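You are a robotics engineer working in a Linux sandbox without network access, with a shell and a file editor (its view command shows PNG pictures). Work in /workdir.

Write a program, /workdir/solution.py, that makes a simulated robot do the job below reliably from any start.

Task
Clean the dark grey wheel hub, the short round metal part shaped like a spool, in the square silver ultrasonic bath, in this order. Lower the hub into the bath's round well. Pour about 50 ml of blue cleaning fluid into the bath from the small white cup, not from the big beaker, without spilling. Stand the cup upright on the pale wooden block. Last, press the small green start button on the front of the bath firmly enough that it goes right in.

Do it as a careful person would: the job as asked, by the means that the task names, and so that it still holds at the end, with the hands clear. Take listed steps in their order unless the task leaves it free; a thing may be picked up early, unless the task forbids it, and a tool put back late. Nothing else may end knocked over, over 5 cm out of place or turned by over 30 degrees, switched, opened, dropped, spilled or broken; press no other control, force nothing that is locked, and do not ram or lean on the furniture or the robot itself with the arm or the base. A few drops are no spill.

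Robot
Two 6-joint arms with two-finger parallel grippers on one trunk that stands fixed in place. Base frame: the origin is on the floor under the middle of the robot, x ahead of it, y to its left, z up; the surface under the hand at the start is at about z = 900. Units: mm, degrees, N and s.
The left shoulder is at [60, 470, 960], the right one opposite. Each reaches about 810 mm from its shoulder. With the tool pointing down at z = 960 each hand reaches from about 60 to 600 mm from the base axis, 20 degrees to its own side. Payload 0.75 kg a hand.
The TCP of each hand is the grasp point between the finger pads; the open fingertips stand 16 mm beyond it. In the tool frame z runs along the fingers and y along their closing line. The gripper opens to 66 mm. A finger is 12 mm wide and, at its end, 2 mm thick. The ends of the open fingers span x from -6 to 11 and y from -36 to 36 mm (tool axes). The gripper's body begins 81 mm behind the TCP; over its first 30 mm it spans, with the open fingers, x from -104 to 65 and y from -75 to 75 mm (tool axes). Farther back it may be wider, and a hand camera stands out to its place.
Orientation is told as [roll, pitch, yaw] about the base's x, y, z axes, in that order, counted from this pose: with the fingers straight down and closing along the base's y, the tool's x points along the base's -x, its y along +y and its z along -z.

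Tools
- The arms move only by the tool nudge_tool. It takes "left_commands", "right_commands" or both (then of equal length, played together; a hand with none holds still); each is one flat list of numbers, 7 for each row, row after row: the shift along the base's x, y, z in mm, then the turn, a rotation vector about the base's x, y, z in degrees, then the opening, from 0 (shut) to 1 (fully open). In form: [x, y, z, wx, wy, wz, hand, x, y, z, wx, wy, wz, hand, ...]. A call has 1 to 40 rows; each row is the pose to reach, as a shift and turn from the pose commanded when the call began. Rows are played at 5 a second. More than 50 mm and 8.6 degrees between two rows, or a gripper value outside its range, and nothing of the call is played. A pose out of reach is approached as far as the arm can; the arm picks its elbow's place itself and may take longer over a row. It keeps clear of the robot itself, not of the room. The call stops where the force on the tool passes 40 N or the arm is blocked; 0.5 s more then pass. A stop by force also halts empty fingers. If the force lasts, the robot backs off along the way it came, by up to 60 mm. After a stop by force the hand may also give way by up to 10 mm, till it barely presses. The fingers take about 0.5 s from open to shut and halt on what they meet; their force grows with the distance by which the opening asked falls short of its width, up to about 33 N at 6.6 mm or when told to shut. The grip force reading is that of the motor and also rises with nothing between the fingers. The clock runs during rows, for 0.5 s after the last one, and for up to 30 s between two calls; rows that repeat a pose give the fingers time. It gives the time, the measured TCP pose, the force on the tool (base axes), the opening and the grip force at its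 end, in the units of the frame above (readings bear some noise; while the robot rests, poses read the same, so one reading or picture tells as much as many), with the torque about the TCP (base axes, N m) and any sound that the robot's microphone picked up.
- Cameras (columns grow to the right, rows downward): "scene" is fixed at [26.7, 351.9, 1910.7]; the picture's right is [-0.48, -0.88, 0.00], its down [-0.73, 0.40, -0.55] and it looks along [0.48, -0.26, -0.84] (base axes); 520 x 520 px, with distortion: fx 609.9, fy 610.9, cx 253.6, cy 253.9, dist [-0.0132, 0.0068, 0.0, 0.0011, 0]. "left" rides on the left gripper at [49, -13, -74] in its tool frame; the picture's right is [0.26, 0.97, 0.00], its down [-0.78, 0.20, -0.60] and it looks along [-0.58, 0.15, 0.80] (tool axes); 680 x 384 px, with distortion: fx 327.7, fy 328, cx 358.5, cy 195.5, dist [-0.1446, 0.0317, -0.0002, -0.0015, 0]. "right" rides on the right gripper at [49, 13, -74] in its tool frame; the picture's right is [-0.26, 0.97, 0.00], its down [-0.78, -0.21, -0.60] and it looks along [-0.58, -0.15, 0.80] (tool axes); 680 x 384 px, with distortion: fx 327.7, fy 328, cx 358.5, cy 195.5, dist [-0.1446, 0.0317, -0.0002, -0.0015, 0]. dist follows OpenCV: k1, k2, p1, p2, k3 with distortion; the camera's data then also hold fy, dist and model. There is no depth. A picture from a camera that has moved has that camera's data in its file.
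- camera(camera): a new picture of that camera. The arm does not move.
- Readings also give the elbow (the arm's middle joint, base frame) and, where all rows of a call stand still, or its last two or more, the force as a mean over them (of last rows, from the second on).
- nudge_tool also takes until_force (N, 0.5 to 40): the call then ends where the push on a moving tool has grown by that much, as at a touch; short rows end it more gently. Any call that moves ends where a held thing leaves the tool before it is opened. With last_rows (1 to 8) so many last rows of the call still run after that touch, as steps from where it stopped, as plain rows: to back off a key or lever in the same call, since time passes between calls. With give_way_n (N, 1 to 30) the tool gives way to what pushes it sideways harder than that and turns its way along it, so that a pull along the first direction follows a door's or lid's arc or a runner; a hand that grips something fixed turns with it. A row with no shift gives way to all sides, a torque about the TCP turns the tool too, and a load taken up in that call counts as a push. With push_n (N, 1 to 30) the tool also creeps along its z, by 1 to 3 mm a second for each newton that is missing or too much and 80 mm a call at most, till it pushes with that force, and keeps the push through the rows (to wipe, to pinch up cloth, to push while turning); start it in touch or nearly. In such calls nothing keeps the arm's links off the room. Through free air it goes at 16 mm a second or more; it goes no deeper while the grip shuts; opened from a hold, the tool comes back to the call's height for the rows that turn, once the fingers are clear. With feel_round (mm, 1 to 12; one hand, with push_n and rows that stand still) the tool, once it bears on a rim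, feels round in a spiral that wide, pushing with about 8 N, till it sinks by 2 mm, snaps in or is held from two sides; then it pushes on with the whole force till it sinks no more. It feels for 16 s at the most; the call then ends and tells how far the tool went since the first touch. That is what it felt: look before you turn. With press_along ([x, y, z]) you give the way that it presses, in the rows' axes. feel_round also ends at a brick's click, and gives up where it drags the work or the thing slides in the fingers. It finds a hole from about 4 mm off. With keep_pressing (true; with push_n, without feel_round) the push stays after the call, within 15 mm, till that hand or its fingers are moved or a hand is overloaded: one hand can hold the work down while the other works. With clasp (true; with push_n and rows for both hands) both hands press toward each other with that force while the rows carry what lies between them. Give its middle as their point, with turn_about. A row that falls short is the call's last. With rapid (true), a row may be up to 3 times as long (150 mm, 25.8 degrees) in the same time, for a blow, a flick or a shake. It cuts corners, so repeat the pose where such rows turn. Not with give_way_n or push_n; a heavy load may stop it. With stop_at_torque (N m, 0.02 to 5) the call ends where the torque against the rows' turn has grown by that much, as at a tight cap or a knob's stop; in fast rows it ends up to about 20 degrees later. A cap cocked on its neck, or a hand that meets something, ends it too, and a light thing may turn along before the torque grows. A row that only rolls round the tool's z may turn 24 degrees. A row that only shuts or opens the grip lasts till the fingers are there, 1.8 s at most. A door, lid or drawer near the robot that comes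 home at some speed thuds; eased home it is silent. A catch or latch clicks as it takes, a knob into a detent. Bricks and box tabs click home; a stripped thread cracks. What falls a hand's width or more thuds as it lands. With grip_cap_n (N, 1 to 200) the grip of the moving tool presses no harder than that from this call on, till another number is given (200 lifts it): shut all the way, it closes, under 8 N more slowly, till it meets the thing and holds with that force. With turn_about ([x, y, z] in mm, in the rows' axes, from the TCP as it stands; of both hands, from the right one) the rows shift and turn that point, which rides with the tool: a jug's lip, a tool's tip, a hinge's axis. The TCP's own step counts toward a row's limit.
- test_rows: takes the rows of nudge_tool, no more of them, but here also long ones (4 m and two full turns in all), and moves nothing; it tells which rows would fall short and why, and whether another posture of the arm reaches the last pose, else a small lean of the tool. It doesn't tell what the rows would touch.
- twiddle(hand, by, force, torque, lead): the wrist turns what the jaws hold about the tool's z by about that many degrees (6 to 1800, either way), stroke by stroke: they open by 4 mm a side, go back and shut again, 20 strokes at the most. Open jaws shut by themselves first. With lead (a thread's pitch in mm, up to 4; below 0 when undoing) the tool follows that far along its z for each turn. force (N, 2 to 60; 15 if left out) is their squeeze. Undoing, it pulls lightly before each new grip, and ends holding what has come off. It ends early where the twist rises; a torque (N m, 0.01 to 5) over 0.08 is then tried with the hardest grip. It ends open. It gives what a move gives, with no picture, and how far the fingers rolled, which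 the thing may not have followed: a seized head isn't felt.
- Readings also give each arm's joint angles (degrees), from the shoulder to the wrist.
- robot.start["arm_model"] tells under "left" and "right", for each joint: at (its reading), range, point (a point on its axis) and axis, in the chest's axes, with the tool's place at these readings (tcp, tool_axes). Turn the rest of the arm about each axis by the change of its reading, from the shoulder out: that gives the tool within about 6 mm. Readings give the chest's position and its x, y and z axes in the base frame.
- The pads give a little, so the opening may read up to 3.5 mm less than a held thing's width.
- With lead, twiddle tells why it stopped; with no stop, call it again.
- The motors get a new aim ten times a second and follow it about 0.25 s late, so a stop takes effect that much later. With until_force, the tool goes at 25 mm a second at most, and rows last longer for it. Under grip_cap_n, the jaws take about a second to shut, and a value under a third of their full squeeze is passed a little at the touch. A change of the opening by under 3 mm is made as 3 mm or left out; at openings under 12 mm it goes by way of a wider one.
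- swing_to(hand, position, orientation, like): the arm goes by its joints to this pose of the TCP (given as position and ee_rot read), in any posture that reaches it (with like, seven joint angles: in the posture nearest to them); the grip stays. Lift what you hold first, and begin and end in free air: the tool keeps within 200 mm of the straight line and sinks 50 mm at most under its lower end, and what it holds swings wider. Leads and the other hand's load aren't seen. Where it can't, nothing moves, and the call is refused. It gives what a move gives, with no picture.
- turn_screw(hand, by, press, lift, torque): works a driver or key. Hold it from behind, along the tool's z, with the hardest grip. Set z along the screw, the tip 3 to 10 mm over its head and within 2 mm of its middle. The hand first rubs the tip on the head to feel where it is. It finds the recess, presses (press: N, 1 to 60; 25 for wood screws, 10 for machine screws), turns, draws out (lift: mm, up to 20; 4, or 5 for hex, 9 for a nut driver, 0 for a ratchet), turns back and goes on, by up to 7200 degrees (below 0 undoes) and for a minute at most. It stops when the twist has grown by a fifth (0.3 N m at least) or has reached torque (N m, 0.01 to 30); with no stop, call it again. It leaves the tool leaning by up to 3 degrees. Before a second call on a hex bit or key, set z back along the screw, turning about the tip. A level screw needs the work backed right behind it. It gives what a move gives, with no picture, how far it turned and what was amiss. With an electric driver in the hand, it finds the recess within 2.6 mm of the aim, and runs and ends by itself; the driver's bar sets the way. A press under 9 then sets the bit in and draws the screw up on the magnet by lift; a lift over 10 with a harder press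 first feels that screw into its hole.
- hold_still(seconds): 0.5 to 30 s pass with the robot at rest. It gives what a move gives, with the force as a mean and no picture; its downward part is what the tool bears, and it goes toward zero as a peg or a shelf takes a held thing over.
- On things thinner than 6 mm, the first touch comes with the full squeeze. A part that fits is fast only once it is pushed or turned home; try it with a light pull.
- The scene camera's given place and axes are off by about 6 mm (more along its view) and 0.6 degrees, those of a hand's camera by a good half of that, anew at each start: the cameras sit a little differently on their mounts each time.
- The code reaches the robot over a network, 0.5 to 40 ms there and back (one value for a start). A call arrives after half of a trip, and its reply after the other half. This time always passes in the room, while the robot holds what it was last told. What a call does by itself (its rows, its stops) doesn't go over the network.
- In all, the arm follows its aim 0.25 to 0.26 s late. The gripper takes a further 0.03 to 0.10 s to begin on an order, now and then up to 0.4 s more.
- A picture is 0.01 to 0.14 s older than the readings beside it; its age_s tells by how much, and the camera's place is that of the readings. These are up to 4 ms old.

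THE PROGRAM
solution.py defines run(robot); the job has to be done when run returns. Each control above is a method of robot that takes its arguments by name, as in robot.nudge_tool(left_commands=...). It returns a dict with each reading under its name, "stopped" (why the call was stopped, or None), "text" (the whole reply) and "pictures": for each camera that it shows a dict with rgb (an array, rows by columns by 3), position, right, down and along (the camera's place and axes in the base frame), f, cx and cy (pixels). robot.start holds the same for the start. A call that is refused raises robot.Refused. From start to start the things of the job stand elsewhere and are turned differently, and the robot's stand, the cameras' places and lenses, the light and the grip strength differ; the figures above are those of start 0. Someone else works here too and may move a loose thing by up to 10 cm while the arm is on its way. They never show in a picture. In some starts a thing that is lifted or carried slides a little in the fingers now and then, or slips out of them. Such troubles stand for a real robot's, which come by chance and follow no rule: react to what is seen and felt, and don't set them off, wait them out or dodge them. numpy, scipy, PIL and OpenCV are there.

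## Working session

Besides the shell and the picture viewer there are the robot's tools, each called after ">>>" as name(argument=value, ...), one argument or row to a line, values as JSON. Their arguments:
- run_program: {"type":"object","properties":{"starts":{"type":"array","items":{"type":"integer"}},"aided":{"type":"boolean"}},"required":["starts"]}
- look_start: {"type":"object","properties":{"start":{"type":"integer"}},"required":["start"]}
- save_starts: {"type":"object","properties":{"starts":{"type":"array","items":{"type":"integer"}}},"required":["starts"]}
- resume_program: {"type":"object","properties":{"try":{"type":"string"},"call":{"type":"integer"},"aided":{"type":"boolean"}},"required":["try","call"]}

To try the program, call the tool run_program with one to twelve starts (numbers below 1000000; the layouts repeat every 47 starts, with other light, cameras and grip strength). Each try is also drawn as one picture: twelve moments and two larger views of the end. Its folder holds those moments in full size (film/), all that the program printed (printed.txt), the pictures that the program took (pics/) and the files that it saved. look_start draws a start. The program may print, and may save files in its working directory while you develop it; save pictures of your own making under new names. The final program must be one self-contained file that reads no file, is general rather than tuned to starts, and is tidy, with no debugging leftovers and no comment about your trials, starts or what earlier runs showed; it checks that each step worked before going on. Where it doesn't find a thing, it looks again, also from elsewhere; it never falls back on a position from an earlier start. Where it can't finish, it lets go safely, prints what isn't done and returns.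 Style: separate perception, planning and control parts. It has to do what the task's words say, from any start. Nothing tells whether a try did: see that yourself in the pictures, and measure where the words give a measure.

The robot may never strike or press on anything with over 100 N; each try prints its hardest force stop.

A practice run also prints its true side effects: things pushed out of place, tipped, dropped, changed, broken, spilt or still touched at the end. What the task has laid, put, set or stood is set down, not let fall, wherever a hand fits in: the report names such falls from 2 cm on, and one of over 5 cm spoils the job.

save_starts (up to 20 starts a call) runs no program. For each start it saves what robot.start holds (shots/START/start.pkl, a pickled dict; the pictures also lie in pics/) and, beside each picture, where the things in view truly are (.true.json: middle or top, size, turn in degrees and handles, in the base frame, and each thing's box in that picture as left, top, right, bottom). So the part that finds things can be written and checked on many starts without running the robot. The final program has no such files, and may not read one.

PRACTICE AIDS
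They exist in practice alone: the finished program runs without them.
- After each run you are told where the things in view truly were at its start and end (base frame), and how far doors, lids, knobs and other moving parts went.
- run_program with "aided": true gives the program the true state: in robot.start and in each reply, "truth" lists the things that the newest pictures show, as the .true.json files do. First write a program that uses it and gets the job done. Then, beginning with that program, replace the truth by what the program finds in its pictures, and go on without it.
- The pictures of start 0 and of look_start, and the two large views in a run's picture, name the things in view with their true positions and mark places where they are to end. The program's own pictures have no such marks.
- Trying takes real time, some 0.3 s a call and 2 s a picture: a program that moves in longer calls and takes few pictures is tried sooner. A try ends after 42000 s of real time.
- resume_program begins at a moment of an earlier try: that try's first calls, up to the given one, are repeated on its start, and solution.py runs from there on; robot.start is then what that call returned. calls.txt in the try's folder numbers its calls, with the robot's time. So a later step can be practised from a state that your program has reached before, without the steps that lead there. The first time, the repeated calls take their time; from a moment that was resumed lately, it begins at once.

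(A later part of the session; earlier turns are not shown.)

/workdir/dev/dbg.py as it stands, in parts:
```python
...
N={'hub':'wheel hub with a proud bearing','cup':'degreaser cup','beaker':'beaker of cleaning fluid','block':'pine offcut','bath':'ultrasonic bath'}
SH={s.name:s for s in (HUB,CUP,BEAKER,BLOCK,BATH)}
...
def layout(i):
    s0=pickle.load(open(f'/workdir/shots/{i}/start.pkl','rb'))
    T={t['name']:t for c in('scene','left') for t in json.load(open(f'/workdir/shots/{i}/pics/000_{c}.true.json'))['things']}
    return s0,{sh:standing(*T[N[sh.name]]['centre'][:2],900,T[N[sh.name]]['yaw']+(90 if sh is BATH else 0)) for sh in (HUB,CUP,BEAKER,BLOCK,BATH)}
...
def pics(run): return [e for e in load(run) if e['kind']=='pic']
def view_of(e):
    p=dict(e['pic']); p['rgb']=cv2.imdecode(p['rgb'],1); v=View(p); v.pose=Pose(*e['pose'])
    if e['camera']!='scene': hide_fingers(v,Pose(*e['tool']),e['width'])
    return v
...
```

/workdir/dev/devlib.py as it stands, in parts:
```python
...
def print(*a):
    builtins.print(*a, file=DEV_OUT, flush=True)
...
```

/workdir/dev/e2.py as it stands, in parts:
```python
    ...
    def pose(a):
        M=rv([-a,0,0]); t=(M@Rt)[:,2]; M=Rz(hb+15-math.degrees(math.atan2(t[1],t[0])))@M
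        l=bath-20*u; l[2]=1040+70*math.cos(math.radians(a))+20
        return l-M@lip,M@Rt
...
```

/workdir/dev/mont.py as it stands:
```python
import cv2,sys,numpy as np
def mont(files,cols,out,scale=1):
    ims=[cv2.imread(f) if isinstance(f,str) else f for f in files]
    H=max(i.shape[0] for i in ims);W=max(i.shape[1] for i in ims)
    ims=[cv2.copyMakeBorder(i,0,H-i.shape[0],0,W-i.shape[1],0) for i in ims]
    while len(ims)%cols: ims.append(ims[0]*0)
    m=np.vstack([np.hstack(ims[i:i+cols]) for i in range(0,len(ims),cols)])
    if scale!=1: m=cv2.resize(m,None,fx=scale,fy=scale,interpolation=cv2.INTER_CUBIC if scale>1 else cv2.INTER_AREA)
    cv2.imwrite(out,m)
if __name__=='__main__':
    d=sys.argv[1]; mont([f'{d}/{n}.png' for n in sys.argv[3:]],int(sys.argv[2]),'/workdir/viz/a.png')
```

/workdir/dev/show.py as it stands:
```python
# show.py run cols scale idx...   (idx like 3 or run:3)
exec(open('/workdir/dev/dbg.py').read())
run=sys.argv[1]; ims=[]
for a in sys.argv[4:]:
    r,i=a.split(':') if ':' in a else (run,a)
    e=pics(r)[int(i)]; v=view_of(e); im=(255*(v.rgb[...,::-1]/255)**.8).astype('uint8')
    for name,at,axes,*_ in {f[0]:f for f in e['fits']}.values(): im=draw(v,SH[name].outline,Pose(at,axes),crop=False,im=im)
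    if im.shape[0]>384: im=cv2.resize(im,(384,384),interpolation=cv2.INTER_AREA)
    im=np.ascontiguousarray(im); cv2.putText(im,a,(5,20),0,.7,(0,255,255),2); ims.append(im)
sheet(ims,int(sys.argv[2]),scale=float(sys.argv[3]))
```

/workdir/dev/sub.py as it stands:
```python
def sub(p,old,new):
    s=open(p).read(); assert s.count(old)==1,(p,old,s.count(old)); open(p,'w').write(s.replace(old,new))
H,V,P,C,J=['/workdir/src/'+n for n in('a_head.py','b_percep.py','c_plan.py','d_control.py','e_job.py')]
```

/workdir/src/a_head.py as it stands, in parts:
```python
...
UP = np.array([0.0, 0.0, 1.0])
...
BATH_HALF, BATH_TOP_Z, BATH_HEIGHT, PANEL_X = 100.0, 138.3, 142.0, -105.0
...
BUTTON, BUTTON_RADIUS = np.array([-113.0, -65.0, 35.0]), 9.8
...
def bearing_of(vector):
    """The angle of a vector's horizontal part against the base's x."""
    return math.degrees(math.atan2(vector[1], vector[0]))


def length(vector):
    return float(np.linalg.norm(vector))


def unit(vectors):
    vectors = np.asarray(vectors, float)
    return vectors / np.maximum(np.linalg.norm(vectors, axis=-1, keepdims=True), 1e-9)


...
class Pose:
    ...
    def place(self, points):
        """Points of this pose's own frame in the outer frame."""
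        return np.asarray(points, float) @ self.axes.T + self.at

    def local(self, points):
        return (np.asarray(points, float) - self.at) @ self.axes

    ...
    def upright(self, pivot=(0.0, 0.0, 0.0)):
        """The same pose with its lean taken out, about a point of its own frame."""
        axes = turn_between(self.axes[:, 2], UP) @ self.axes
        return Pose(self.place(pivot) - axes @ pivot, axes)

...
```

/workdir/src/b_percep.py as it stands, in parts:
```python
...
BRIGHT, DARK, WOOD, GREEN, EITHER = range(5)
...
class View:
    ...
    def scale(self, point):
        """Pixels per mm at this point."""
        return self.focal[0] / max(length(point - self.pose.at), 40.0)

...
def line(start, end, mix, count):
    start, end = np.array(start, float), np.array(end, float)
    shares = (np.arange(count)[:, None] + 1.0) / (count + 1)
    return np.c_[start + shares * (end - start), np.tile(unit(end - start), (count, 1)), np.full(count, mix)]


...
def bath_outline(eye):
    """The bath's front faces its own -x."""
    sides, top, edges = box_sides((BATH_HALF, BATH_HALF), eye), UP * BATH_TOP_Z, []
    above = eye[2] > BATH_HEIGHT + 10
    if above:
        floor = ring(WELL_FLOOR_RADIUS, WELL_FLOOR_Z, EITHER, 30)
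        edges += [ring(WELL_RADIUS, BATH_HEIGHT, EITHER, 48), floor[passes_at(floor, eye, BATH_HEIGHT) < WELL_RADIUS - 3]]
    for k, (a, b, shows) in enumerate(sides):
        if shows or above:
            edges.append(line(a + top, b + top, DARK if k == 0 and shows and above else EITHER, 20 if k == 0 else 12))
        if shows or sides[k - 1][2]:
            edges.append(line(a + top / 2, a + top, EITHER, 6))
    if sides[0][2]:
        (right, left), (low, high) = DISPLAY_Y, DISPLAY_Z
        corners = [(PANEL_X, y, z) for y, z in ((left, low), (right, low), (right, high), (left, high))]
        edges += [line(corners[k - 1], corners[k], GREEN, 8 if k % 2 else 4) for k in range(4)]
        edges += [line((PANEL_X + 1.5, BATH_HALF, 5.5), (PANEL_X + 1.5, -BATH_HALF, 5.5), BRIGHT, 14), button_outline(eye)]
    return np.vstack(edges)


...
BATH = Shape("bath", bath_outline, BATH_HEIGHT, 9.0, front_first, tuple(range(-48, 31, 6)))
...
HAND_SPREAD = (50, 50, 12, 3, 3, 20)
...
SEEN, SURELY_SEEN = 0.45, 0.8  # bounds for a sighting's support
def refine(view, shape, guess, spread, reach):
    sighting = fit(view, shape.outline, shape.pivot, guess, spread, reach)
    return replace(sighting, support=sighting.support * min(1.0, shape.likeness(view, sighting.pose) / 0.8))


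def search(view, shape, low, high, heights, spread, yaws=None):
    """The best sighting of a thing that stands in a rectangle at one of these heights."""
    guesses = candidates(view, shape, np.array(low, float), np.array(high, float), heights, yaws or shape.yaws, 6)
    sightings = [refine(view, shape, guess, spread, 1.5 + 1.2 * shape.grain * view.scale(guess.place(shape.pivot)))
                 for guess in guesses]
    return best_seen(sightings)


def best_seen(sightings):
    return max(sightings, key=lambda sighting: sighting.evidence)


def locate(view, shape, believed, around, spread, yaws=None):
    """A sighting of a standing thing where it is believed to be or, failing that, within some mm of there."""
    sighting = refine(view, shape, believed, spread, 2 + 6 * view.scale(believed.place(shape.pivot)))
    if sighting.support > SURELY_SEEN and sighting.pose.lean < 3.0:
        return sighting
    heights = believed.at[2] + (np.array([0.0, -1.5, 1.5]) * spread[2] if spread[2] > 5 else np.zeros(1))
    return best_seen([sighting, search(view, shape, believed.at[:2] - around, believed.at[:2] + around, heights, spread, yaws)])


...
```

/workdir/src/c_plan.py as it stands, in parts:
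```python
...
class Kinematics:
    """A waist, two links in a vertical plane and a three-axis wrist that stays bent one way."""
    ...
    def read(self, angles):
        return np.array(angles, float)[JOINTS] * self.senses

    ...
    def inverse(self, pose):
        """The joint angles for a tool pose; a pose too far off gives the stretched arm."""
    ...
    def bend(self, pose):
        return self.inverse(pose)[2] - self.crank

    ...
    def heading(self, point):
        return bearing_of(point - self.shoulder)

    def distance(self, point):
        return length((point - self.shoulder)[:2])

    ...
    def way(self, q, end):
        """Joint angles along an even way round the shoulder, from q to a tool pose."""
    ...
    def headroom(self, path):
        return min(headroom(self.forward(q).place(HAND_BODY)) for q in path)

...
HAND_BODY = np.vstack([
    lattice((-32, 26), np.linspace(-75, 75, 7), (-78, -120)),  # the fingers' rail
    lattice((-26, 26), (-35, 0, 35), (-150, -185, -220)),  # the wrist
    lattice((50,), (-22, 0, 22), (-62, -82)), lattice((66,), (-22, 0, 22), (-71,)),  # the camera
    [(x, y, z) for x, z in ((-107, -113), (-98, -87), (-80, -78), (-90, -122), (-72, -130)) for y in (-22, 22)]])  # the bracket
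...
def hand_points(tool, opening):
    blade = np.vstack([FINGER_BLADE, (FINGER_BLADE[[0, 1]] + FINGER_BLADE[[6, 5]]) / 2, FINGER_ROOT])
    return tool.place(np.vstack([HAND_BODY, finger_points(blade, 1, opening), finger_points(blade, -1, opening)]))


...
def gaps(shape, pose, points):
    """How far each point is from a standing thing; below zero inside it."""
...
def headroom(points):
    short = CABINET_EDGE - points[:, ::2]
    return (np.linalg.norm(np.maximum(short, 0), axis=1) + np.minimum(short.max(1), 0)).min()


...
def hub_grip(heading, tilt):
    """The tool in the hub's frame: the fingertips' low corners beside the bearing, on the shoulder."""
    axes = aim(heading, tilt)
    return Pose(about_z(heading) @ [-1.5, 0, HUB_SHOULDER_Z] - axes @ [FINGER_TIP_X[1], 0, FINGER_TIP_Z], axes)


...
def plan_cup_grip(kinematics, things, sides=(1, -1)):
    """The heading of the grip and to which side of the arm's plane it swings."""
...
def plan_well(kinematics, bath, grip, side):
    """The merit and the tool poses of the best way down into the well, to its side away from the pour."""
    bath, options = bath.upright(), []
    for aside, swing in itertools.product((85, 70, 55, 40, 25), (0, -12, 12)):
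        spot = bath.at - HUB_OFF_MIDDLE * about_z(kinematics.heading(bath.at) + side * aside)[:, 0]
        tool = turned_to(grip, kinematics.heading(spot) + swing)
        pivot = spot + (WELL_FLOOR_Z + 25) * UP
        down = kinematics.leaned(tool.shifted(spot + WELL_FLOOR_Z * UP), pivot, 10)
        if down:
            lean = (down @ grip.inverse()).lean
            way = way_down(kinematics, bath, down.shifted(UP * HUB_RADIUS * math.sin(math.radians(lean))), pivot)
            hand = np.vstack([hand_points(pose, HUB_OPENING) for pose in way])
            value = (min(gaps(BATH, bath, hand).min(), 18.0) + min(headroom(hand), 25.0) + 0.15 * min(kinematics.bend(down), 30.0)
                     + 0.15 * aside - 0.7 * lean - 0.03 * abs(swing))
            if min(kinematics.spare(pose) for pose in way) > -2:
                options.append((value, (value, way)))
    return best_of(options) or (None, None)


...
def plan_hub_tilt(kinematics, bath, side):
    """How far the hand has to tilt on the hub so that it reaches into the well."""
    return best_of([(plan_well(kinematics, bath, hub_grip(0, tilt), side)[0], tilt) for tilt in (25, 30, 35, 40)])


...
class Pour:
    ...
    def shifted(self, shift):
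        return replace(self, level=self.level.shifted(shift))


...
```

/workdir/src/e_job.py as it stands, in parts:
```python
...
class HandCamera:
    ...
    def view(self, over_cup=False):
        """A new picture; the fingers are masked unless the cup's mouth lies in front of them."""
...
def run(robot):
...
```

View /workdir/viz/a.png

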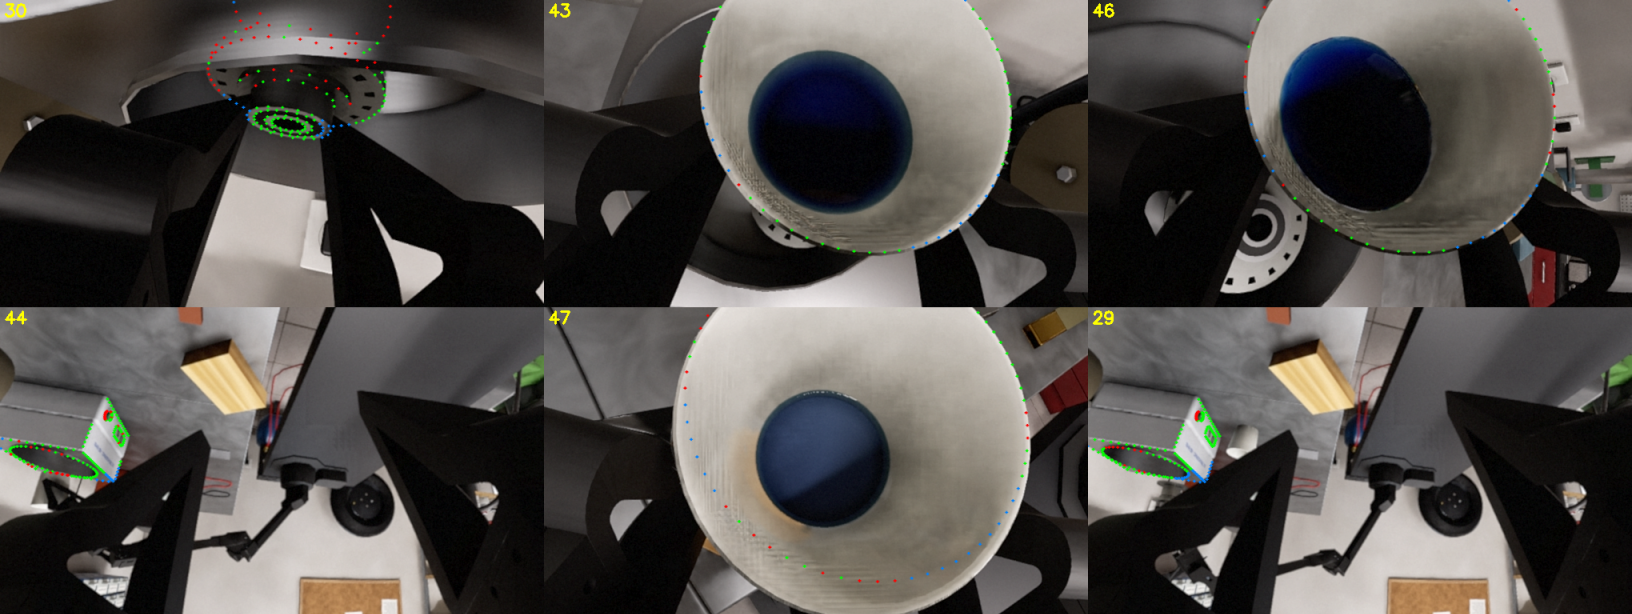

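```bash
cd /workdir && cat dev/t_well.py; cat > /tmp/t.py <<'EOF'
exec(open('/workdir/dev/dbg.py').read())
for i in range(40):
    s0,th=layout(i); K=Kinematics(s0,'left'); side=plan_cup_grip(K,th)[1]; b=th[BATH]; tilt=plan_hub_tilt(K,b,side); o='%2d d%.0f yaw%3.0f s%2d tilt %d'%(i,K.distance(b.at),bearing_of(b.axes[:,0])-K.heading(b.at),side,tilt)
    for t in (tilt-5,tilt,tilt+3):
        g=hub_grip(0,t); way=plan_well(K,b,g,side)[1]
        if not way: o+=' | --'; continue
        gp=[gaps(BATH,b,hand_points(p,44)).min() for p in way]; h=hand_points(way[-1],44); k=gaps(BATH,b,h).argmin()
        o+=' | gap %3.0f (%s) lean %2.0f bend %2.0f'%(min(gp),way[-1].local(h[k]).round(0).astype(int),(way[-1]@g.inverse()).lean,K.bend(way[-1]))
    print(o)
EOF
python3 /tmp/t.py
```

```text
exec(open('/workdir/dev/dbg.py').read())
class R:
    def __init__(s,st): s.start=st
for a in sys.argv[1:]:
    i,dx=(list(map(int,a.split('+')))+[0])[:2]
    s0,th=layout(i); A=Arm(R(s0),'left'); K=A.kinematics; A.false_forces=[45]*9; th[BATH]=th[BATH].shifted(2.5*th[BATH].axes[:,0]+[dx,0,0])
    side=plan_cup_grip(K,th)[1]; tilt=plan_hub_tilt(K,th[BATH],side)
    if not tilt: print(a,'none'); continue
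    g=hub_grip(plan_hub_grip(K,th,tilt),tilt); tool=on(th[HUB],g).shifted(27*UP); del th[HUB]
    low=plan_low_carry(K,th,tool,g); val,way=plan_well(K,th[BATH],g,side)
    def at(pose): A.q=A.command=K.inverse(pose)
    def chk(m,body=HUB_BODY):
        q=np.array([A.q]+[r[:6] for r in m.rows]); q=resampled(q,np.arange(len(q)),np.arange(0,len(q)-1,.33)); P=[K.forward(r) for r in q]
        return 'n%d head %.0f hand %.0f load %.0f z%.0f'%(len(m.rows),min(headroom(p.place(HAND_BODY)) for p in P),min(min(gaps(s,t,arm_points(K,p,40)).min() for s,t in th.items()) for p in P),min(min(gaps(s,t,(p@g.inverse()).place(body)).min() for s,t in th.items()) for p in P),max(p.at[2] for p in P))
    at(low[-1] if low else tool); o1=chk(Motion(A).through(*route(K,A.tool,way[0],HUB_TRAVEL_Z),pace=1.8,slack=100))
    at(way[0]); o2=chk(Motion(A).through(*way,pace=.8,slack=20)); at(way[-1]); o3=chk(Motion(A).through(*way[-2:1:-1],way[0],pace=.8,slack=20))
    print(a,'x%.0f d%.0f'%(th[BATH].at[0],K.distance(th[BATH].at)),'low',len(low),'tilt',tilt,'leans',[round((w@g.inverse()).lean) for w in way],'bends',[round(K.bend(w)) for w in way],'|',o1,'|',o2,'|',o3,flush=True)
 0 d698 yaw -4 s-1 tilt 40 | gap  10 ([ 15  32 -10]) lean  0 bend 13 | gap   8 ([ 21  41 -35]) lean  0 bend 32 | gap   6 ([ 21  41 -35]) lean  0 bend 39
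 1 d567 yaw 22 s-1 tilt 25 | gap  16 ([15 32 -9]) lean  0 bend 42 | gap  16 ([15 32 -9]) lean  0 bend 51 | gap  16 ([ 15  32 -10]) lean  0 bend 56
 2 d672 yaw  7 s 1 tilt 35 | gap  12 ([ 15 -32 -10]) lean  5 bend 13 | gap  10 ([ 15 -32 -10]) lean  0 bend 23 | gap   9 ([ 21 -41 -35]) lean  0 bend 25
 3 d694 yaw 18 s-1 tilt 40 | gap  10 ([ 21  41 -35]) lean  4 bend 15 | gap   8 ([ 21  41 -35]) lean  0 bend 26 | gap   6 ([ 22  41 -35]) lean  0 bend 34
 4 d642 yaw 30 s 1 tilt 30 | gap  15 ([ 15 -31  -9]) lean  3 bend 13 | gap  13 ([ 15 -31  -9]) lean  0 bend 24 | gap  13 ([ 15 -31  -9]) lean  0 bend 33
 5 d618 yaw 26 s 1 tilt 25 | gap  16 ([ 15 -32 -10]) lean  2 bend 11 | gap  16 ([ 15 -31  -9]) lean  0 bend 24 | gap  16 ([ 15 -31 -10]) lean  0 bend 33
 6 d707 yaw 24 s 1 tilt 40 | gap   9 ([ 15 -31 -10]) lean  6 bend 12 | gap   8 ([ 21 -41 -35]) lean  0 bend 18 | gap   6 ([ 21 -41 -35]) lean  0 bend 17
 7 d653 yaw 24 s 1 tilt 30 | gap  14 ([ 15 -32 -10]) lean  6 bend 15 | gap  13 ([ 15 -31  -9]) lean  0 bend 11 | gap  13 ([ 15 -32  -9]) lean  0 bend 25
 8 d607 yaw  3 s 1 tilt 25 | gap  16 ([ 15 -31  -9]) lean  0 bend 15 | gap  16 ([ 15 -32 -10]) lean  0 bend 32 | gap  16 ([ 15 -32 -10]) lean  0 bend 39
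 9 d655 yaw 28 s-1 tilt 30 | gap  14 ([ 15  31 -10]) lean  6 bend 11 | gap  13 ([ 15  31 -10]) lean  1 bend 14 | gap  13 ([15 32 -9]) lean  0 bend 23
10 d598 yaw 22 s 1 tilt 25 | gap  16 ([ 15 -31  -9]) lean  0 bend 24 | gap  16 ([ 15 -31 -10]) lean  0 bend 37 | gap  16 ([ 15 -31  -9]) lean  0 bend 43
11 d694 yaw 15 s-1 tilt 40 | gap  10 ([ 21  41 -35]) lean  4 bend 15 | gap   8 ([ 21  41 -35]) lean  0 bend 26 | gap   6 ([ 22  41 -35]) lean  0 bend 34
12 d666 yaw  4 s-1 tilt 35 | gap  12 ([15 32 -9]) lean  0 bend 27 | gap  10 ([ 15  32 -10]) lean  0 bend 32 | gap   9 ([ 21  41 -35]) lean  0 bend 34
13 d673 yaw 12 s 1 tilt 35 | gap  12 ([ 15 -31  -9]) lean  5 bend 13 | gap  12 ([ 22 -41 -35]) lean  0 bend 12 | gap   9 ([ 21 -41 -35]) lean  0 bend 25
14 d594 yaw 40 s 1 tilt 25 | gap  16 ([ 15 -32  -9]) lean  0 bend 27 | gap  16 ([ 15 -31 -10]) lean  0 bend 39 | gap  16 ([ 15 -32 -10]) lean  0 bend 45
15 d690 yaw  8 s-1 tilt 40 | gap  10 ([ 15  31 -10]) lean  0 bend 24 | gap   8 ([ 21  41 -35]) lean  0 bend 37 | gap   6 ([ 21  41 -35]) lean  0 bend 40
16 d668 yaw  6 s 1 tilt 40 | gap  12 ([ 22 -41 -35]) lean  0 bend 38 | gap   8 ([ 21 -41 -35]) lean  0 bend 42 | gap   6 ([ 21 -41 -35]) lean  0 bend 43
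17 d708 yaw 31 s-1 tilt 40 | gap   8 ([ 15  32 -10]) lean  4 bend 12 | gap   7 ([ 66 -22 -71]) lean  0 bend 17 | gap   2 ([ 66 -22 -71]) lean  0 bend 20
18 d597 yaw 10 s 1 tilt 25 | gap  16 ([ 15 -31  -9]) lean  0 bend 25 | gap  16 ([ 15 -32 -10]) lean  0 bend 38 | gap  16 ([ 15 -31 -10]) lean  0 bend 44
19 d701 yaw 29 s 1 tilt 40 | gap   9 ([ 15 -32 -10]) lean  5 bend 15 | gap   8 ([ 21 -41 -35]) lean  1 bend 15 | gap   6 ([ 22 -41 -35]) lean  0 bend 23
20 d624 yaw 20 s-1 tilt 30 | gap  16 ([15 32 -9]) lean  0 bend 19 | gap  13 ([ 15  31 -10]) lean  0 bend 36 | gap  13 ([15 31 -9]) lean  0 bend 42
21 d676 yaw 30 s 1 tilt 35 | gap  12 ([ 15 -32 -10]) lean  6 bend 14 | gap  11 ([ 21 -41 -35]) lean  1 bend 14 | gap   9 ([ 22 -41 -35]) lean  0 bend 22
22 d639 yaw 16 s-1 tilt 30 | gap  15 ([ 15  31 -10]) lean  2 bend 10 | gap  13 ([15 32 -9]) lean  0 bend 26 | gap  13 ([15 32 -9]) lean  0 bend 34
23 d668 yaw 34 s-1 tilt 35 | gap  12 ([ 15  32 -10]) lean  4 bend 14 | gap  12 ([ 22  41 -35]) lean  0 bend 18 | gap   9 ([ 22  41 -35]) lean  0 bend 29
24 d680 yaw 31 s 1 tilt 35 | gap  12 ([ 15 -31  -9]) lean  7 bend 15 | gap  11 ([ 21 -41 -35]) lean  2 bend 14 | gap   9 ([ 22 -41 -35]) lean  0 bend 19
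25 d618 yaw 26 s-1 tilt 25 | gap  16 ([15 32 -9]) lean  2 bend 11 | gap  16 ([15 32 -9]) lean  0 bend 24 | gap  16 ([ 15  32 -10]) lean  0 bend 33
26 d713 yaw  1 s-1 tilt 40 | gap   8 ([ 15  31 -10]) lean  6 bend 11 | gap   7 ([ 22  41 -35]) lean  2 bend 15 | gap   6 ([ 21  41 -35]) lean  0 bend 19
27 d698 yaw 24 s 1 tilt 35 | gap  14 ([ 15 -32 -10]) lean  4 bend 11 | gap  10 ([ 15 -31  -9]) lean  7 bend 12 | gap   9 ([ 66  22 -71]) lean  4 bend 11
28 d677 yaw 15 s 1 tilt 35 | gap  12 ([ 15 -31  -9]) lean  6 bend 13 | gap  11 ([ 21 -41 -35]) lean  1 bend 12 | gap   9 ([ 21 -41 -35]) lean  0 bend 22
29 d631 yaw 15 s-1 tilt 30 | gap  17 ([15 31 -9]) lean  0 bend 36 | gap  15 ([ 22  41 -35]) lean  0 bend 30 | gap  13 ([15 31 -9]) lean  0 bend 39
30 d706 yaw 13 s-1 tilt 40 | gap   9 ([ 15  32 -10]) lean  4 bend 10 | gap   8 ([ 21  41 -35]) lean  0 bend 15 | gap   6 ([ 22  41 -35]) lean  0 bend 29
31 d598 yaw 37 s 1 tilt 25 | gap  16 ([ 15 -32  -9]) lean  0 bend 24 | gap  16 ([ 15 -32 -10]) lean  0 bend 37 | gap  16 ([ 15 -31 -10]) lean  0 bend 43
32 d678 yaw 17 s-1 tilt 35 | gap  12 ([15 31 -9]) lean  6 bend 10 | gap  11 ([ 21  41 -35]) lean  2 bend 16 | gap   9 ([ 21  41 -35]) lean  0 bend 20
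33 d589 yaw 30 s-1 tilt 25 | gap  16 ([15 31 -9]) lean  0 bend 30 | gap  16 ([ 15  32 -10]) lean  0 bend 41 | gap  16 ([ 15  31 -10]) lean  0 bend 47
34 d707 yaw  4 s 1 tilt 40 | gap  11 ([ 21  41 -35]) lean  2 bend 15 | gap   8 ([ 21  41 -35]) lean  0 bend 26 | gap   6 ([ 21 -41 -35]) lean  0 bend 30
35 d689 yaw -3 s-1 tilt 40 | gap  10 ([ 15  31 -10]) lean  0 bend 25 | gap   8 ([ 21  41 -35]) lean  0 bend 30 | gap   6 ([ 22  41 -35]) lean  0 bend 34
36 d699 yaw 16 s 1 tilt 40 | gap   9 ([ 15 -32 -10]) lean  4 bend 11 | gap   8 ([ 21 -41 -35]) lean  0 bend 16 | gap   6 ([ 21 -41 -35]) lean  0 bend 27
37 d663 yaw 15 s 1 tilt 35 | gap  13 ([ 15 -31 -10]) lean  0 bend 25 | gap  10 ([ 15 -31 -10]) lean  0 bend 30 | gap   9 ([ 21 -41 -35]) lean  0 bend 32
38 d645 yaw 20 s 1 tilt 35 | gap  13 ([ 15 -31  -9]) lean  0 bend 27 | gap  12 ([ 22 -41 -35]) lean  0 bend 35 | gap   9 ([ 22 -41 -35]) lean  0 bend 42
39 d654 yaw 21 s 1 tilt 35 | gap  13 ([ 15 -32  -9]) lean  0 bend 31 | gap  10 ([ 15 -31 -10]) lean  0 bend 35 | gap   9 ([ 21 -41 -35]) lean  0 bend 37
```

```bash
cd /workdir && python3 - <<'EOF'
exec(open('/workdir/dev/sub.py').read())
sub(P,"(85, 70, 55, 40, 25), (0, -12, 12)):","(85, 70, 55, 40, 25), (0, -12, 12, 22)):")
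sub(P,'''            value = (min(gaps(BATH, bath, hand).min(), 18.0) + min(headroom(hand), 25.0) + 0.15 * min(kinematics.bend(down), 30.0)
                     + 0.15 * aside - 0.7 * lean - 0.03 * abs(swing))
''','''            room = min(gaps(BATH, bath, hand).min(), 18.0) + min(gaps(BATH, bath, down.place(HAND_BODY)).min(), 18.0)
            value = (room + min(headroom(hand), 25.0) + 0.15 * min(kinematics.bend(down), 30.0)
                     + 0.15 * aside - 0.7 * lean - 0.03 * abs(swing))
''')
EOF
cat > /tmp/t.py <<'EOF'
exec(open('/workdir/dev/dbg.py').read())
for i in (0,3,6,9,17,19,21,23,24,26,27,30,36):
    s0,th=layout(i); K=Kinematics(s0,'left'); side=plan_cup_grip(K,th)[1]; b=th[BATH].shifted([3,0,0]); t0=time.time(); tilt=plan_hub_tilt(K,b,side); o='%2d d%.0f yaw%3.0f s%2d tilt %d %.1fs'%(i,K.distance(b.at),bearing_of(b.axes[:,0])-K.heading(b.at),side,tilt,time.time()-t0)
    for t in (tilt,tilt+3):
        g=hub_grip(0,t); way=plan_well(K,b,g,side)[1]
        if not way: o+=' | --'; continue
        gp=[gaps(BATH,b,hand_points(p,44)).min() for p in way]; hub=way[-1]@g.inverse()
        o+=' | gap %3.0f body %3.0f lean %2.0f bend %2.0f aside %3.0f'%(min(gp),gaps(BATH,b,way[-1].place(HAND_BODY)).min(),hub.lean,K.bend(way[-1]),side*(bearing_of(b.at-hub.at)-K.heading(b.at)))
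    print(o)
EOF
python3 /tmp/t.py
cat > dev/t_look.py <<'EOF'
# re-runs the working hand's looks at standing things, each from the belief that the run had
exec(open('/workdir/dev/dbg.py').read())
from multiprocessing import Pool
def one(d):
    bel={}; o=[]
    for k,e in enumerate(pics(d)):
        for name,at,axes,sup,inv,note in e['fits']:
            if e['camera']=='right' or note=='held' or not e['truth']: continue
            sh=SH[name]; T={t['name']:t for t in e['truth'] or []}.get(N[name],{})
            if e['camera']=='left' and note=='' and name in sys.argv[1] and name in bel and T:
                b=bel[name].upright(sh.pivot); t=time.time(); s=locate(view_of(e),sh,b.shifted(UP*(900-b.at[2])),130,HAND_SPREAD)
                o.append((d,k,name,sup,s.support,s.pose.lean,length(s.pose.upright(sh.pivot).at[:2]-T['centre'][:2]),s.pose.at[2]-900,time.time()-t))
            if sup>SEEN: bel[name]=Pose(at,axes)
    return o
ds=[d for run in sys.argv[2:] for d in sorted(glob.glob('/workdir/runs/%03d_start%s'%(int(run.split('.')[0]),run.split('.')[1] if '.' in run else '*')))]
r=sum(Pool(2).map(one,ds),[]); A=np.array([x[3:] for x in r]); print(len(r),'old new lean off dz t\n',np.percentile(A,[0,5,50,95,100],axis=0).round(2))
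for x in r:
    if x[4]<0.6 or x[5]>3.5 or abs(x[3]-x[4])>0.08: print('   ',x[0].split('/')[-1],x[1],'%s old %.2f new %.2f lean %.1f off %.0f dz %.0f t %.1f'%x[2:])
EOF
python3 dev/t_look.py bath,block 22 23 24
```

```text
 0 d701 yaw -4 s-1 tilt 35 1.3s | gap  12 body  19 lean  0 bend 17 aside  25 | gap   9 body  16 lean  0 bend 28 aside  25
 3 d696 yaw 18 s-1 tilt 35 1.3s | gap   9 body  17 lean  1 bend 14 aside  25 | gap   9 body  13 lean  0 bend 24 aside  40
 6 d709 yaw 24 s 1 tilt 40 0.4s | gap   8 body  18 lean  0 bend 16 aside  25 | gap   6 body  17 lean  0 bend 26 aside  25
 9 d658 yaw 28 s-1 tilt 30 0.6s | gap  13 body  22 lean  2 bend 16 aside  86 | gap  13 body  19 lean  0 bend 20 aside  85
17 d710 yaw 31 s-1 tilt 35 0.6s | gap  11 body  13 lean  2 bend 15 aside  26 | gap   9 body  10 lean  0 bend 12 aside  40
19 d703 yaw 29 s 1 tilt 35 0.4s | gap  12 body  17 lean  0 bend 13 aside  25 | gap   9 body  17 lean  0 bend 14 aside  25
21 d679 yaw 30 s 1 tilt 35 0.5s | gap  10 body  17 lean  0 bend 13 aside  70 | gap   9 body  13 lean  0 bend 25 aside  70
23 d671 yaw 33 s-1 tilt 30 0.5s | gap  12 body  19 lean  4 bend 10 aside  88 | gap  11 body  19 lean  0 bend 17 aside  70
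24 d683 yaw 31 s 1 tilt 35 1.0s | gap  10 body  17 lean  0 bend 19 aside  55 | gap   9 body  13 lean  0 bend 22 aside  70
26 d716 yaw  1 s-1 tilt 40 0.9s | gap   8 body  16 lean  0 bend 22 aside  25 | gap   6 body  14 lean  0 bend 31 aside  25
27 d701 yaw 24 s 1 tilt 35 1.0s | gap  12 body  18 lean  0 bend 12 aside  25 | gap   9 body  18 lean  0 bend 17 aside  25
30 d708 yaw 13 s-1 tilt 35 0.9s | gap   9 body  17 lean  2 bend 13 aside  26 | gap   9 body  15 lean  0 bend 18 aside  25
36 d702 yaw 16 s 1 tilt 35 0.6s | gap  12 body  17 lean  0 bend 15 aside  25 | gap   9 body  17 lean  0 bend 24 aside  25
153 old new lean off dz t
 [[  0.46   0.32   0.05   0.95 -15.85   0.02]
 [  0.65   0.64   0.24   2.76  -8.89   0.02]
 [  0.9    0.9    1.04   9.05  -0.58   0.43]
 [  0.98   0.98   4.38  21.76   7.13   0.62]
 [  1.     1.     8.58  40.33  20.18   0.63]]
    022_start14 1 bath old 0.85 new 0.85 lean 4.1 off 9 dz 7 t 0.6
    022_start14 24 bath old 0.55 new 0.63 lean 0.8 off 16 dz -1 t 0.5
    022_start15 1 bath old 0.94 new 0.94 lean 3.5 off 8 dz 18 t 0.6
    022_start17 16 block old 0.91 new 0.91 lean 3.8 off 9 dz -4 t 0.4
    022_start22 3 bath old 0.68 new 0.76 lean 0.3 off 4 dz 0 t 0.5
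    022_start22 17 bath old 0.67 new 0.48 lean 3.0 off 13 dz -8 t 0.5
    022_start22 22 bath old 0.58 new 0.37 lean 5.4 off 14 dz -16 t 0.5
    022_start22 27 bath old 0.62 new 0.32 lean 5.5 off 14 dz -3 t 0.5
    023_start0 17 block old 0.77 new 0.77 lean 8.3 off 9 dz -6 t 0.4
    023_start15 17 block old 0.86 new 0.86 lean 5.0 off 9 dz -5 t 0.4
    023_start15 19 bath old 0.46 new 0.58 lean 1.8 off 11 dz -7 t 0.5
    023_start26 1 bath old 0.93 new 0.93 lean 4.8 off 15 dz 20 t 0.6
    023_start6 4 bath old 0.93 new 0.67 lean 1.3 off 12 dz 1 t 0.6
    023_start7 1 bath old 0.91 new 0.91 lean 4.1 off 13 dz 4 t 0.6
    024_start19 1 bath old 0.92 new 0.92 lean 7.0 off 10 dz 2 t 0.6
    024_start19 17 block old 0.70 new 0.70 lean 8.6 off 26 dz -12 t 0.4
    024_start24 21 bath old 0.60 new 0.60 lean 0.3 off 5 dz -1 t 0.6
    024_start28 1 bath old 0.92 new 0.92 lean 5.0 off 9 dz -13 t 0.6
    024_start28 22 block old 0.84 new 0.84 lean 3.5 off 18 dz -1 t 0.4
    024_start36 4 bath old 0.94 new 0.83 lean 1.4 off 7 dz 2 t 0.0
    024_start36 21 bath old 0.58 new 0.57 lean 0.7 off 6 dz -1 t 0.5
```

```bash
cd /workdir && python3 - <<'EOF'
exec(open('/workdir/dev/sub.py').read())
sub(P,"down.place(HAND_BODY)).min(), 18.0)","down.place(HAND_BODY)).min(), 14.0)")
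sub(P,"0.15 * min(kinematics.bend(down), 30.0)","0.22 * min(kinematics.bend(down), 30.0)")
EOF
python3 /tmp/t.py; python3 dev/show.py 22.22 3 0.8 17 22 22.14:24 24.24:21 24.36:21 23.6:4
```

```text
 0 d701 yaw -4 s-1 tilt 40 1.4s | gap   8 body  11 lean  0 bend 31 aside  25 | gap   6 body  14 lean  0 bend 39 aside  25
 3 d696 yaw 18 s-1 tilt 35 1.3s | gap   9 body  16 lean  2 bend 12 aside  41 | gap   9 body  13 lean  0 bend 24 aside  40
 6 d709 yaw 24 s 1 tilt 35 0.4s | gap  11 body  16 lean  2 bend 16 aside  26 | gap   9 body  13 lean  0 bend 14 aside  40
 9 d658 yaw 28 s-1 tilt 35 0.6s | gap  12 body  16 lean  0 bend 27 aside  85 | gap   9 body  10 lean  0 bend 35 aside  85
17 d710 yaw 31 s-1 tilt 35 0.6s | gap  11 body  13 lean  2 bend 15 aside  26 | gap   9 body  10 lean  0 bend 12 aside  40
19 d703 yaw 29 s 1 tilt 35 0.4s | gap  10 body  15 lean  1 bend 11 aside  40 | gap   9 body  13 lean  0 bend 18 aside  40
21 d679 yaw 30 s 1 tilt 35 0.5s | gap  10 body  16 lean  0 bend 17 aside  70 | gap   9 body  13 lean  0 bend 25 aside  70
23 d671 yaw 33 s-1 tilt 35 0.5s | gap  12 body  16 lean  0 bend 15 aside  85 | gap   9 body  10 lean  0 bend 27 aside  85
24 d683 yaw 31 s 1 tilt 35 1.1s | gap  10 body  16 lean  0 bend 22 aside  55 | gap   9 body  13 lean  0 bend 22 aside  70
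26 d716 yaw  1 s-1 tilt 40 0.9s | gap   8 body  11 lean  0 bend 18 aside  25 | gap   6 body  14 lean  0 bend 31 aside  25
27 d701 yaw 24 s 1 tilt 35 1.0s | gap  11 body  16 lean  2 bend 16 aside  41 | gap   9 body  13 lean  0 bend 23 aside  40
30 d708 yaw 13 s-1 tilt 40 0.9s | gap   8 body  13 lean  0 bend 25 aside  25 | gap   6 body  11 lean  0 bend 33 aside  25
36 d702 yaw 16 s 1 tilt 35 0.6s | gap  10 body  17 lean  1 bend 13 aside  40 | gap   9 body  13 lean  0 bend 14 aside  55
```

View /workdir/viz/a.png

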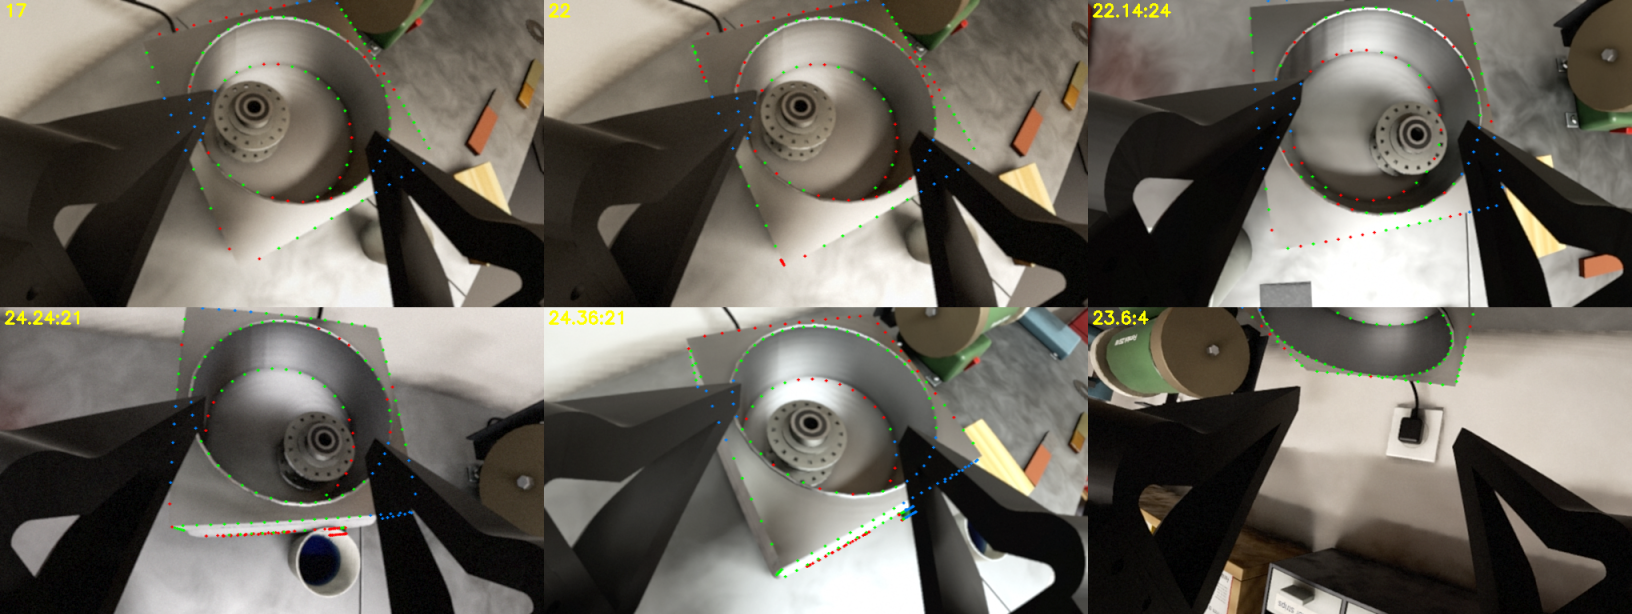

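```bash
cd /workdir && python3 - <<'EOF'
exec(open('/workdir/dev/sub.py').read())
sub(V,'''        if shows or sides[k - 1][2]:
            edges.append(line(a + top / 2, a + top, EITHER, 6))
    if sides[0][2]:
''','''        if (shows or sides[k - 1][2]) and unit(eye - a - top)[2] < 0.93:
            edges.append(line(a + top / 2, a + top, EITHER, 6))
    if unit(eye - [PANEL_X, 0, BUTTON[2]])[0] < -0.2:
''')
sub(V,'''    return best_seen([sighting, search(view, shape, believed.at[:2] - around, believed.at[:2] + around, heights, spread, yaws)])
''','''    sighting = best_seen([sighting, search(view, shape, believed.at[:2] - around, believed.at[:2] + around, heights, spread, yaws)])
    for _ in range(2):
        if 0.6 * SEEN < sighting.support < 0.9:
            guess = sighting.pose.upright(shape.pivot)
            sighting = best_seen([sighting] + [refine(view, shape, guess.shifted(shape.grain * shift), spread, reach)
                                               for shift in np.vstack([np.eye(3), -np.eye(3)])])
    return sighting
''')
sub(V,'''    sighting = refine(view, shape, believed, spread, 2 + 6 * view.scale(believed.place(shape.pivot)))
''','''    reach = 2 + 6 * view.scale(believed.place(shape.pivot))
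    sighting = refine(view, shape, believed, spread, reach)
''')
EOF
python3 dev/t_look.py bath,block 22 23 24;  python3 dev/t_look.py hub,beaker 23 24
```

```text
153 old new lean off dz t
 [[  0.46   0.5    0.05   0.95 -14.25   0.02]
 [  0.65   0.69   0.18   2.76  -6.74   0.02]
 [  0.9    0.9    0.94   8.87  -0.72   0.51]
 [  0.98   0.98   3.53  22.39   7.12   0.7 ]
 [  1.     1.     6.99  40.33  20.18   0.8 ]]
    022_start14 1 bath old 0.85 new 0.85 lean 4.1 off 9 dz 7 t 0.7
    022_start14 24 bath old 0.55 new 0.63 lean 0.8 off 16 dz -1 t 0.6
    022_start15 1 bath old 0.94 new 0.94 lean 3.5 off 8 dz 18 t 0.6
    022_start17 16 block old 0.91 new 0.91 lean 3.8 off 9 dz -4 t 0.4
    022_start22 3 bath old 0.68 new 0.77 lean 0.3 off 4 dz 0 t 0.6
    022_start22 22 bath old 0.58 new 0.68 lean 1.1 off 5 dz -4 t 0.6
    022_start22 27 bath old 0.62 new 0.76 lean 0.2 off 5 dz -1 t 0.6
    022_start6 3 bath old 0.92 new 0.57 lean 0.7 off 8 dz -1 t 0.7
    022_start9 28 bath old 0.71 new 0.82 lean 0.5 off 10 dz -1 t 0.0
    023_start0 17 block old 0.77 new 0.88 lean 0.6 off 12 dz 3 t 0.5
    023_start0 19 bath old 0.70 new 0.83 lean 0.4 off 7 dz 0 t 0.0
    023_start15 17 block old 0.86 new 0.87 lean 4.9 off 9 dz -5 t 0.5
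    023_start15 19 bath old 0.46 new 0.79 lean 1.7 off 19 dz -3 t 0.6
    023_start2 25 bath old 0.69 new 0.79 lean 0.4 off 4 dz 3 t 0.6
    023_start26 1 bath old 0.93 new 0.93 lean 4.8 off 15 dz 20 t 0.6
    023_start26 19 bath old 0.65 new 0.73 lean 0.4 off 19 dz -1 t 0.6
    023_start6 4 bath old 0.93 new 0.61 lean 1.1 off 13 dz 2 t 0.7
    023_start7 1 bath old 0.91 new 0.91 lean 4.1 off 13 dz 4 t 0.6
    023_start7 10 bath old 0.85 new 0.50 lean 3.5 off 26 dz -1 t 0.7
    023_start7 25 bath old 0.68 new 0.89 lean 0.2 off 18 dz -1 t 0.0
    024_start13 4 bath old 0.88 new 0.50 lean 3.1 off 17 dz -2 t 0.7
    024_start13 25 bath old 0.67 new 0.79 lean 0.5 off 7 dz -2 t 0.6
    024_start19 1 bath old 0.92 new 0.92 lean 7.0 off 10 dz 2 t 0.6
    024_start19 17 block old 0.70 new 0.90 lean 0.1 off 23 dz -2 t 0.5
    024_start19 19 bath old 0.75 new 0.89 lean 0.8 off 23 dz -0 t 0.0
    024_start21 19 bath old 0.71 new 0.88 lean 0.1 off 2 dz -1 t 0.0
    024_start23 4 bath old 0.90 new 0.53 lean 0.8 off 9 dz 1 t 0.7
    024_start24 21 bath old 0.60 new 0.83 lean 0.3 off 5 dz -1 t 0.0
    024_start27 34 bath old 0.75 new 0.85 lean 0.1 off 4 dz -0 t 0.6
    024_start28 1 bath old 0.92 new 0.92 lean 5.0 off 9 dz -13 t 0.6
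    024_start28 22 block old 0.84 new 0.84 lean 3.5 off 18 dz -1 t 0.5
    024_start28 24 bath old 0.70 new 0.88 lean 1.5 off 25 dz -2 t 0.6
    024_start30 19 bath old 0.68 new 0.77 lean 0.2 off 4 dz -2 t 0.7
    024_start35 19 bath old 0.66 new 0.78 lean 0.6 off 15 dz -2 t 0.6
    024_start36 4 bath old 0.94 new 0.83 lean 1.4 off 7 dz 2 t 0.0
    024_start36 21 bath old 0.58 new 0.70 lean 0.9 off 6 dz 0 t 0.6
    024_start53 4 bath old 0.88 new 0.65 lean 0.9 off 14 dz -0 t 0.6
    024_start53 19 bath old 0.71 new 0.85 lean 0.1 off 15 dz -1 t 0.0
144 old new lean off dz t
 [[  0.18   0.     0.     0.86 -32.12   0.02]
 [  0.33   0.     0.     1.42 -17.67   0.02]
 [  0.83   0.82   0.42   8.28  -0.07   0.17]
 [  0.89   0.88   1.23 368.21   1.47   0.46]
 [  0.99   0.99   5.57 477.31  22.52   0.49]]
    023_start0 16 hub old 0.89 new 0.00 lean 0.0 off 417 dz 0 t 0.2
    023_start15 16 hub old 0.90 new 0.00 lean 0.0 off 470 dz 0 t 0.2
    023_start2 8 hub old 0.18 new 0.85 lean 0.0 off 3 dz -2 t 0.4
    023_start2 22 hub old 0.86 new 0.00 lean 0.0 off 442 dz 0 t 0.2
    023_start22 2 beaker old 0.35 new 0.37 lean 0.8 off 319 dz -27 t 0.2
    023_start22 4 beaker old 0.33 new 0.33 lean 2.6 off 314 dz -30 t 0.2
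    023_start22 22 hub old 0.81 new 0.28 lean 0.3 off 270 dz 20 t 0.4
    023_start26 16 hub old 0.85 new 0.24 lean 0.3 off 377 dz -0 t 0.2
    023_start34 15 hub old 0.86 new 0.00 lean 0.0 off 418 dz 0 t 0.2
    023_start6 16 hub old 0.84 new 0.30 lean 0.2 off 248 dz -21 t 0.3
    023_start7 2 beaker old 0.24 new 0.24 lean 5.6 off 289 dz -17 t 0.1
    023_start7 4 beaker old 0.29 new 0.31 lean 3.3 off 309 dz -32 t 0.2
    023_start7 22 hub old 0.89 new 0.16 lean 0.2 off 213 dz -18 t 0.2
    024_start13 9 hub old 0.22 new 0.33 lean 4.2 off 198 dz 17 t 0.5
    024_start13 22 hub old 0.88 new 0.27 lean 0.9 off 159 dz 23 t 0.3
    024_start19 16 hub old 0.89 new 0.23 lean 0.2 off 211 dz -0 t 0.2
    024_start20 8 hub old 0.32 new 0.88 lean 0.2 off 2 dz -0 t 0.4
    024_start20 21 hub old 0.91 new 0.15 lean 0.1 off 437 dz -18 t 0.2
    024_start21 16 hub old 0.92 new 0.60 lean 0.3 off 174 dz -10 t 0.4
    024_start23 16 hub old 0.87 new 0.24 lean 0.0 off 247 dz -18 t 0.2
    024_start24 18 hub old 0.88 new 0.00 lean 0.0 off 368 dz 0 t 0.2
    024_start27 16 hub old 0.28 new 0.00 lean 0.0 off 54 dz 0 t 0.2
    024_start27 17 hub old 0.32 new 0.00 lean 0.0 off 54 dz 0 t 0.2
    024_start27 31 hub old 0.86 new 0.52 lean 0.9 off 190 dz 12 t 0.4
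    024_start28 21 hub old 0.88 new 0.00 lean 0.0 off 362 dz 0 t 0.2
    024_start30 16 hub old 0.90 new 0.16 lean 0.1 off 241 dz -18 t 0.2
    024_start35 16 hub old 0.85 new 0.00 lean 0.0 off 477 dz 0 t 0.2
    024_start36 18 hub old 0.79 new 0.33 lean 0.1 off 222 dz 0 t 0.3
    024_start53 16 hub old 0.88 new 0.00 lean 0.0 off 367 dz 0 t 0.2
```

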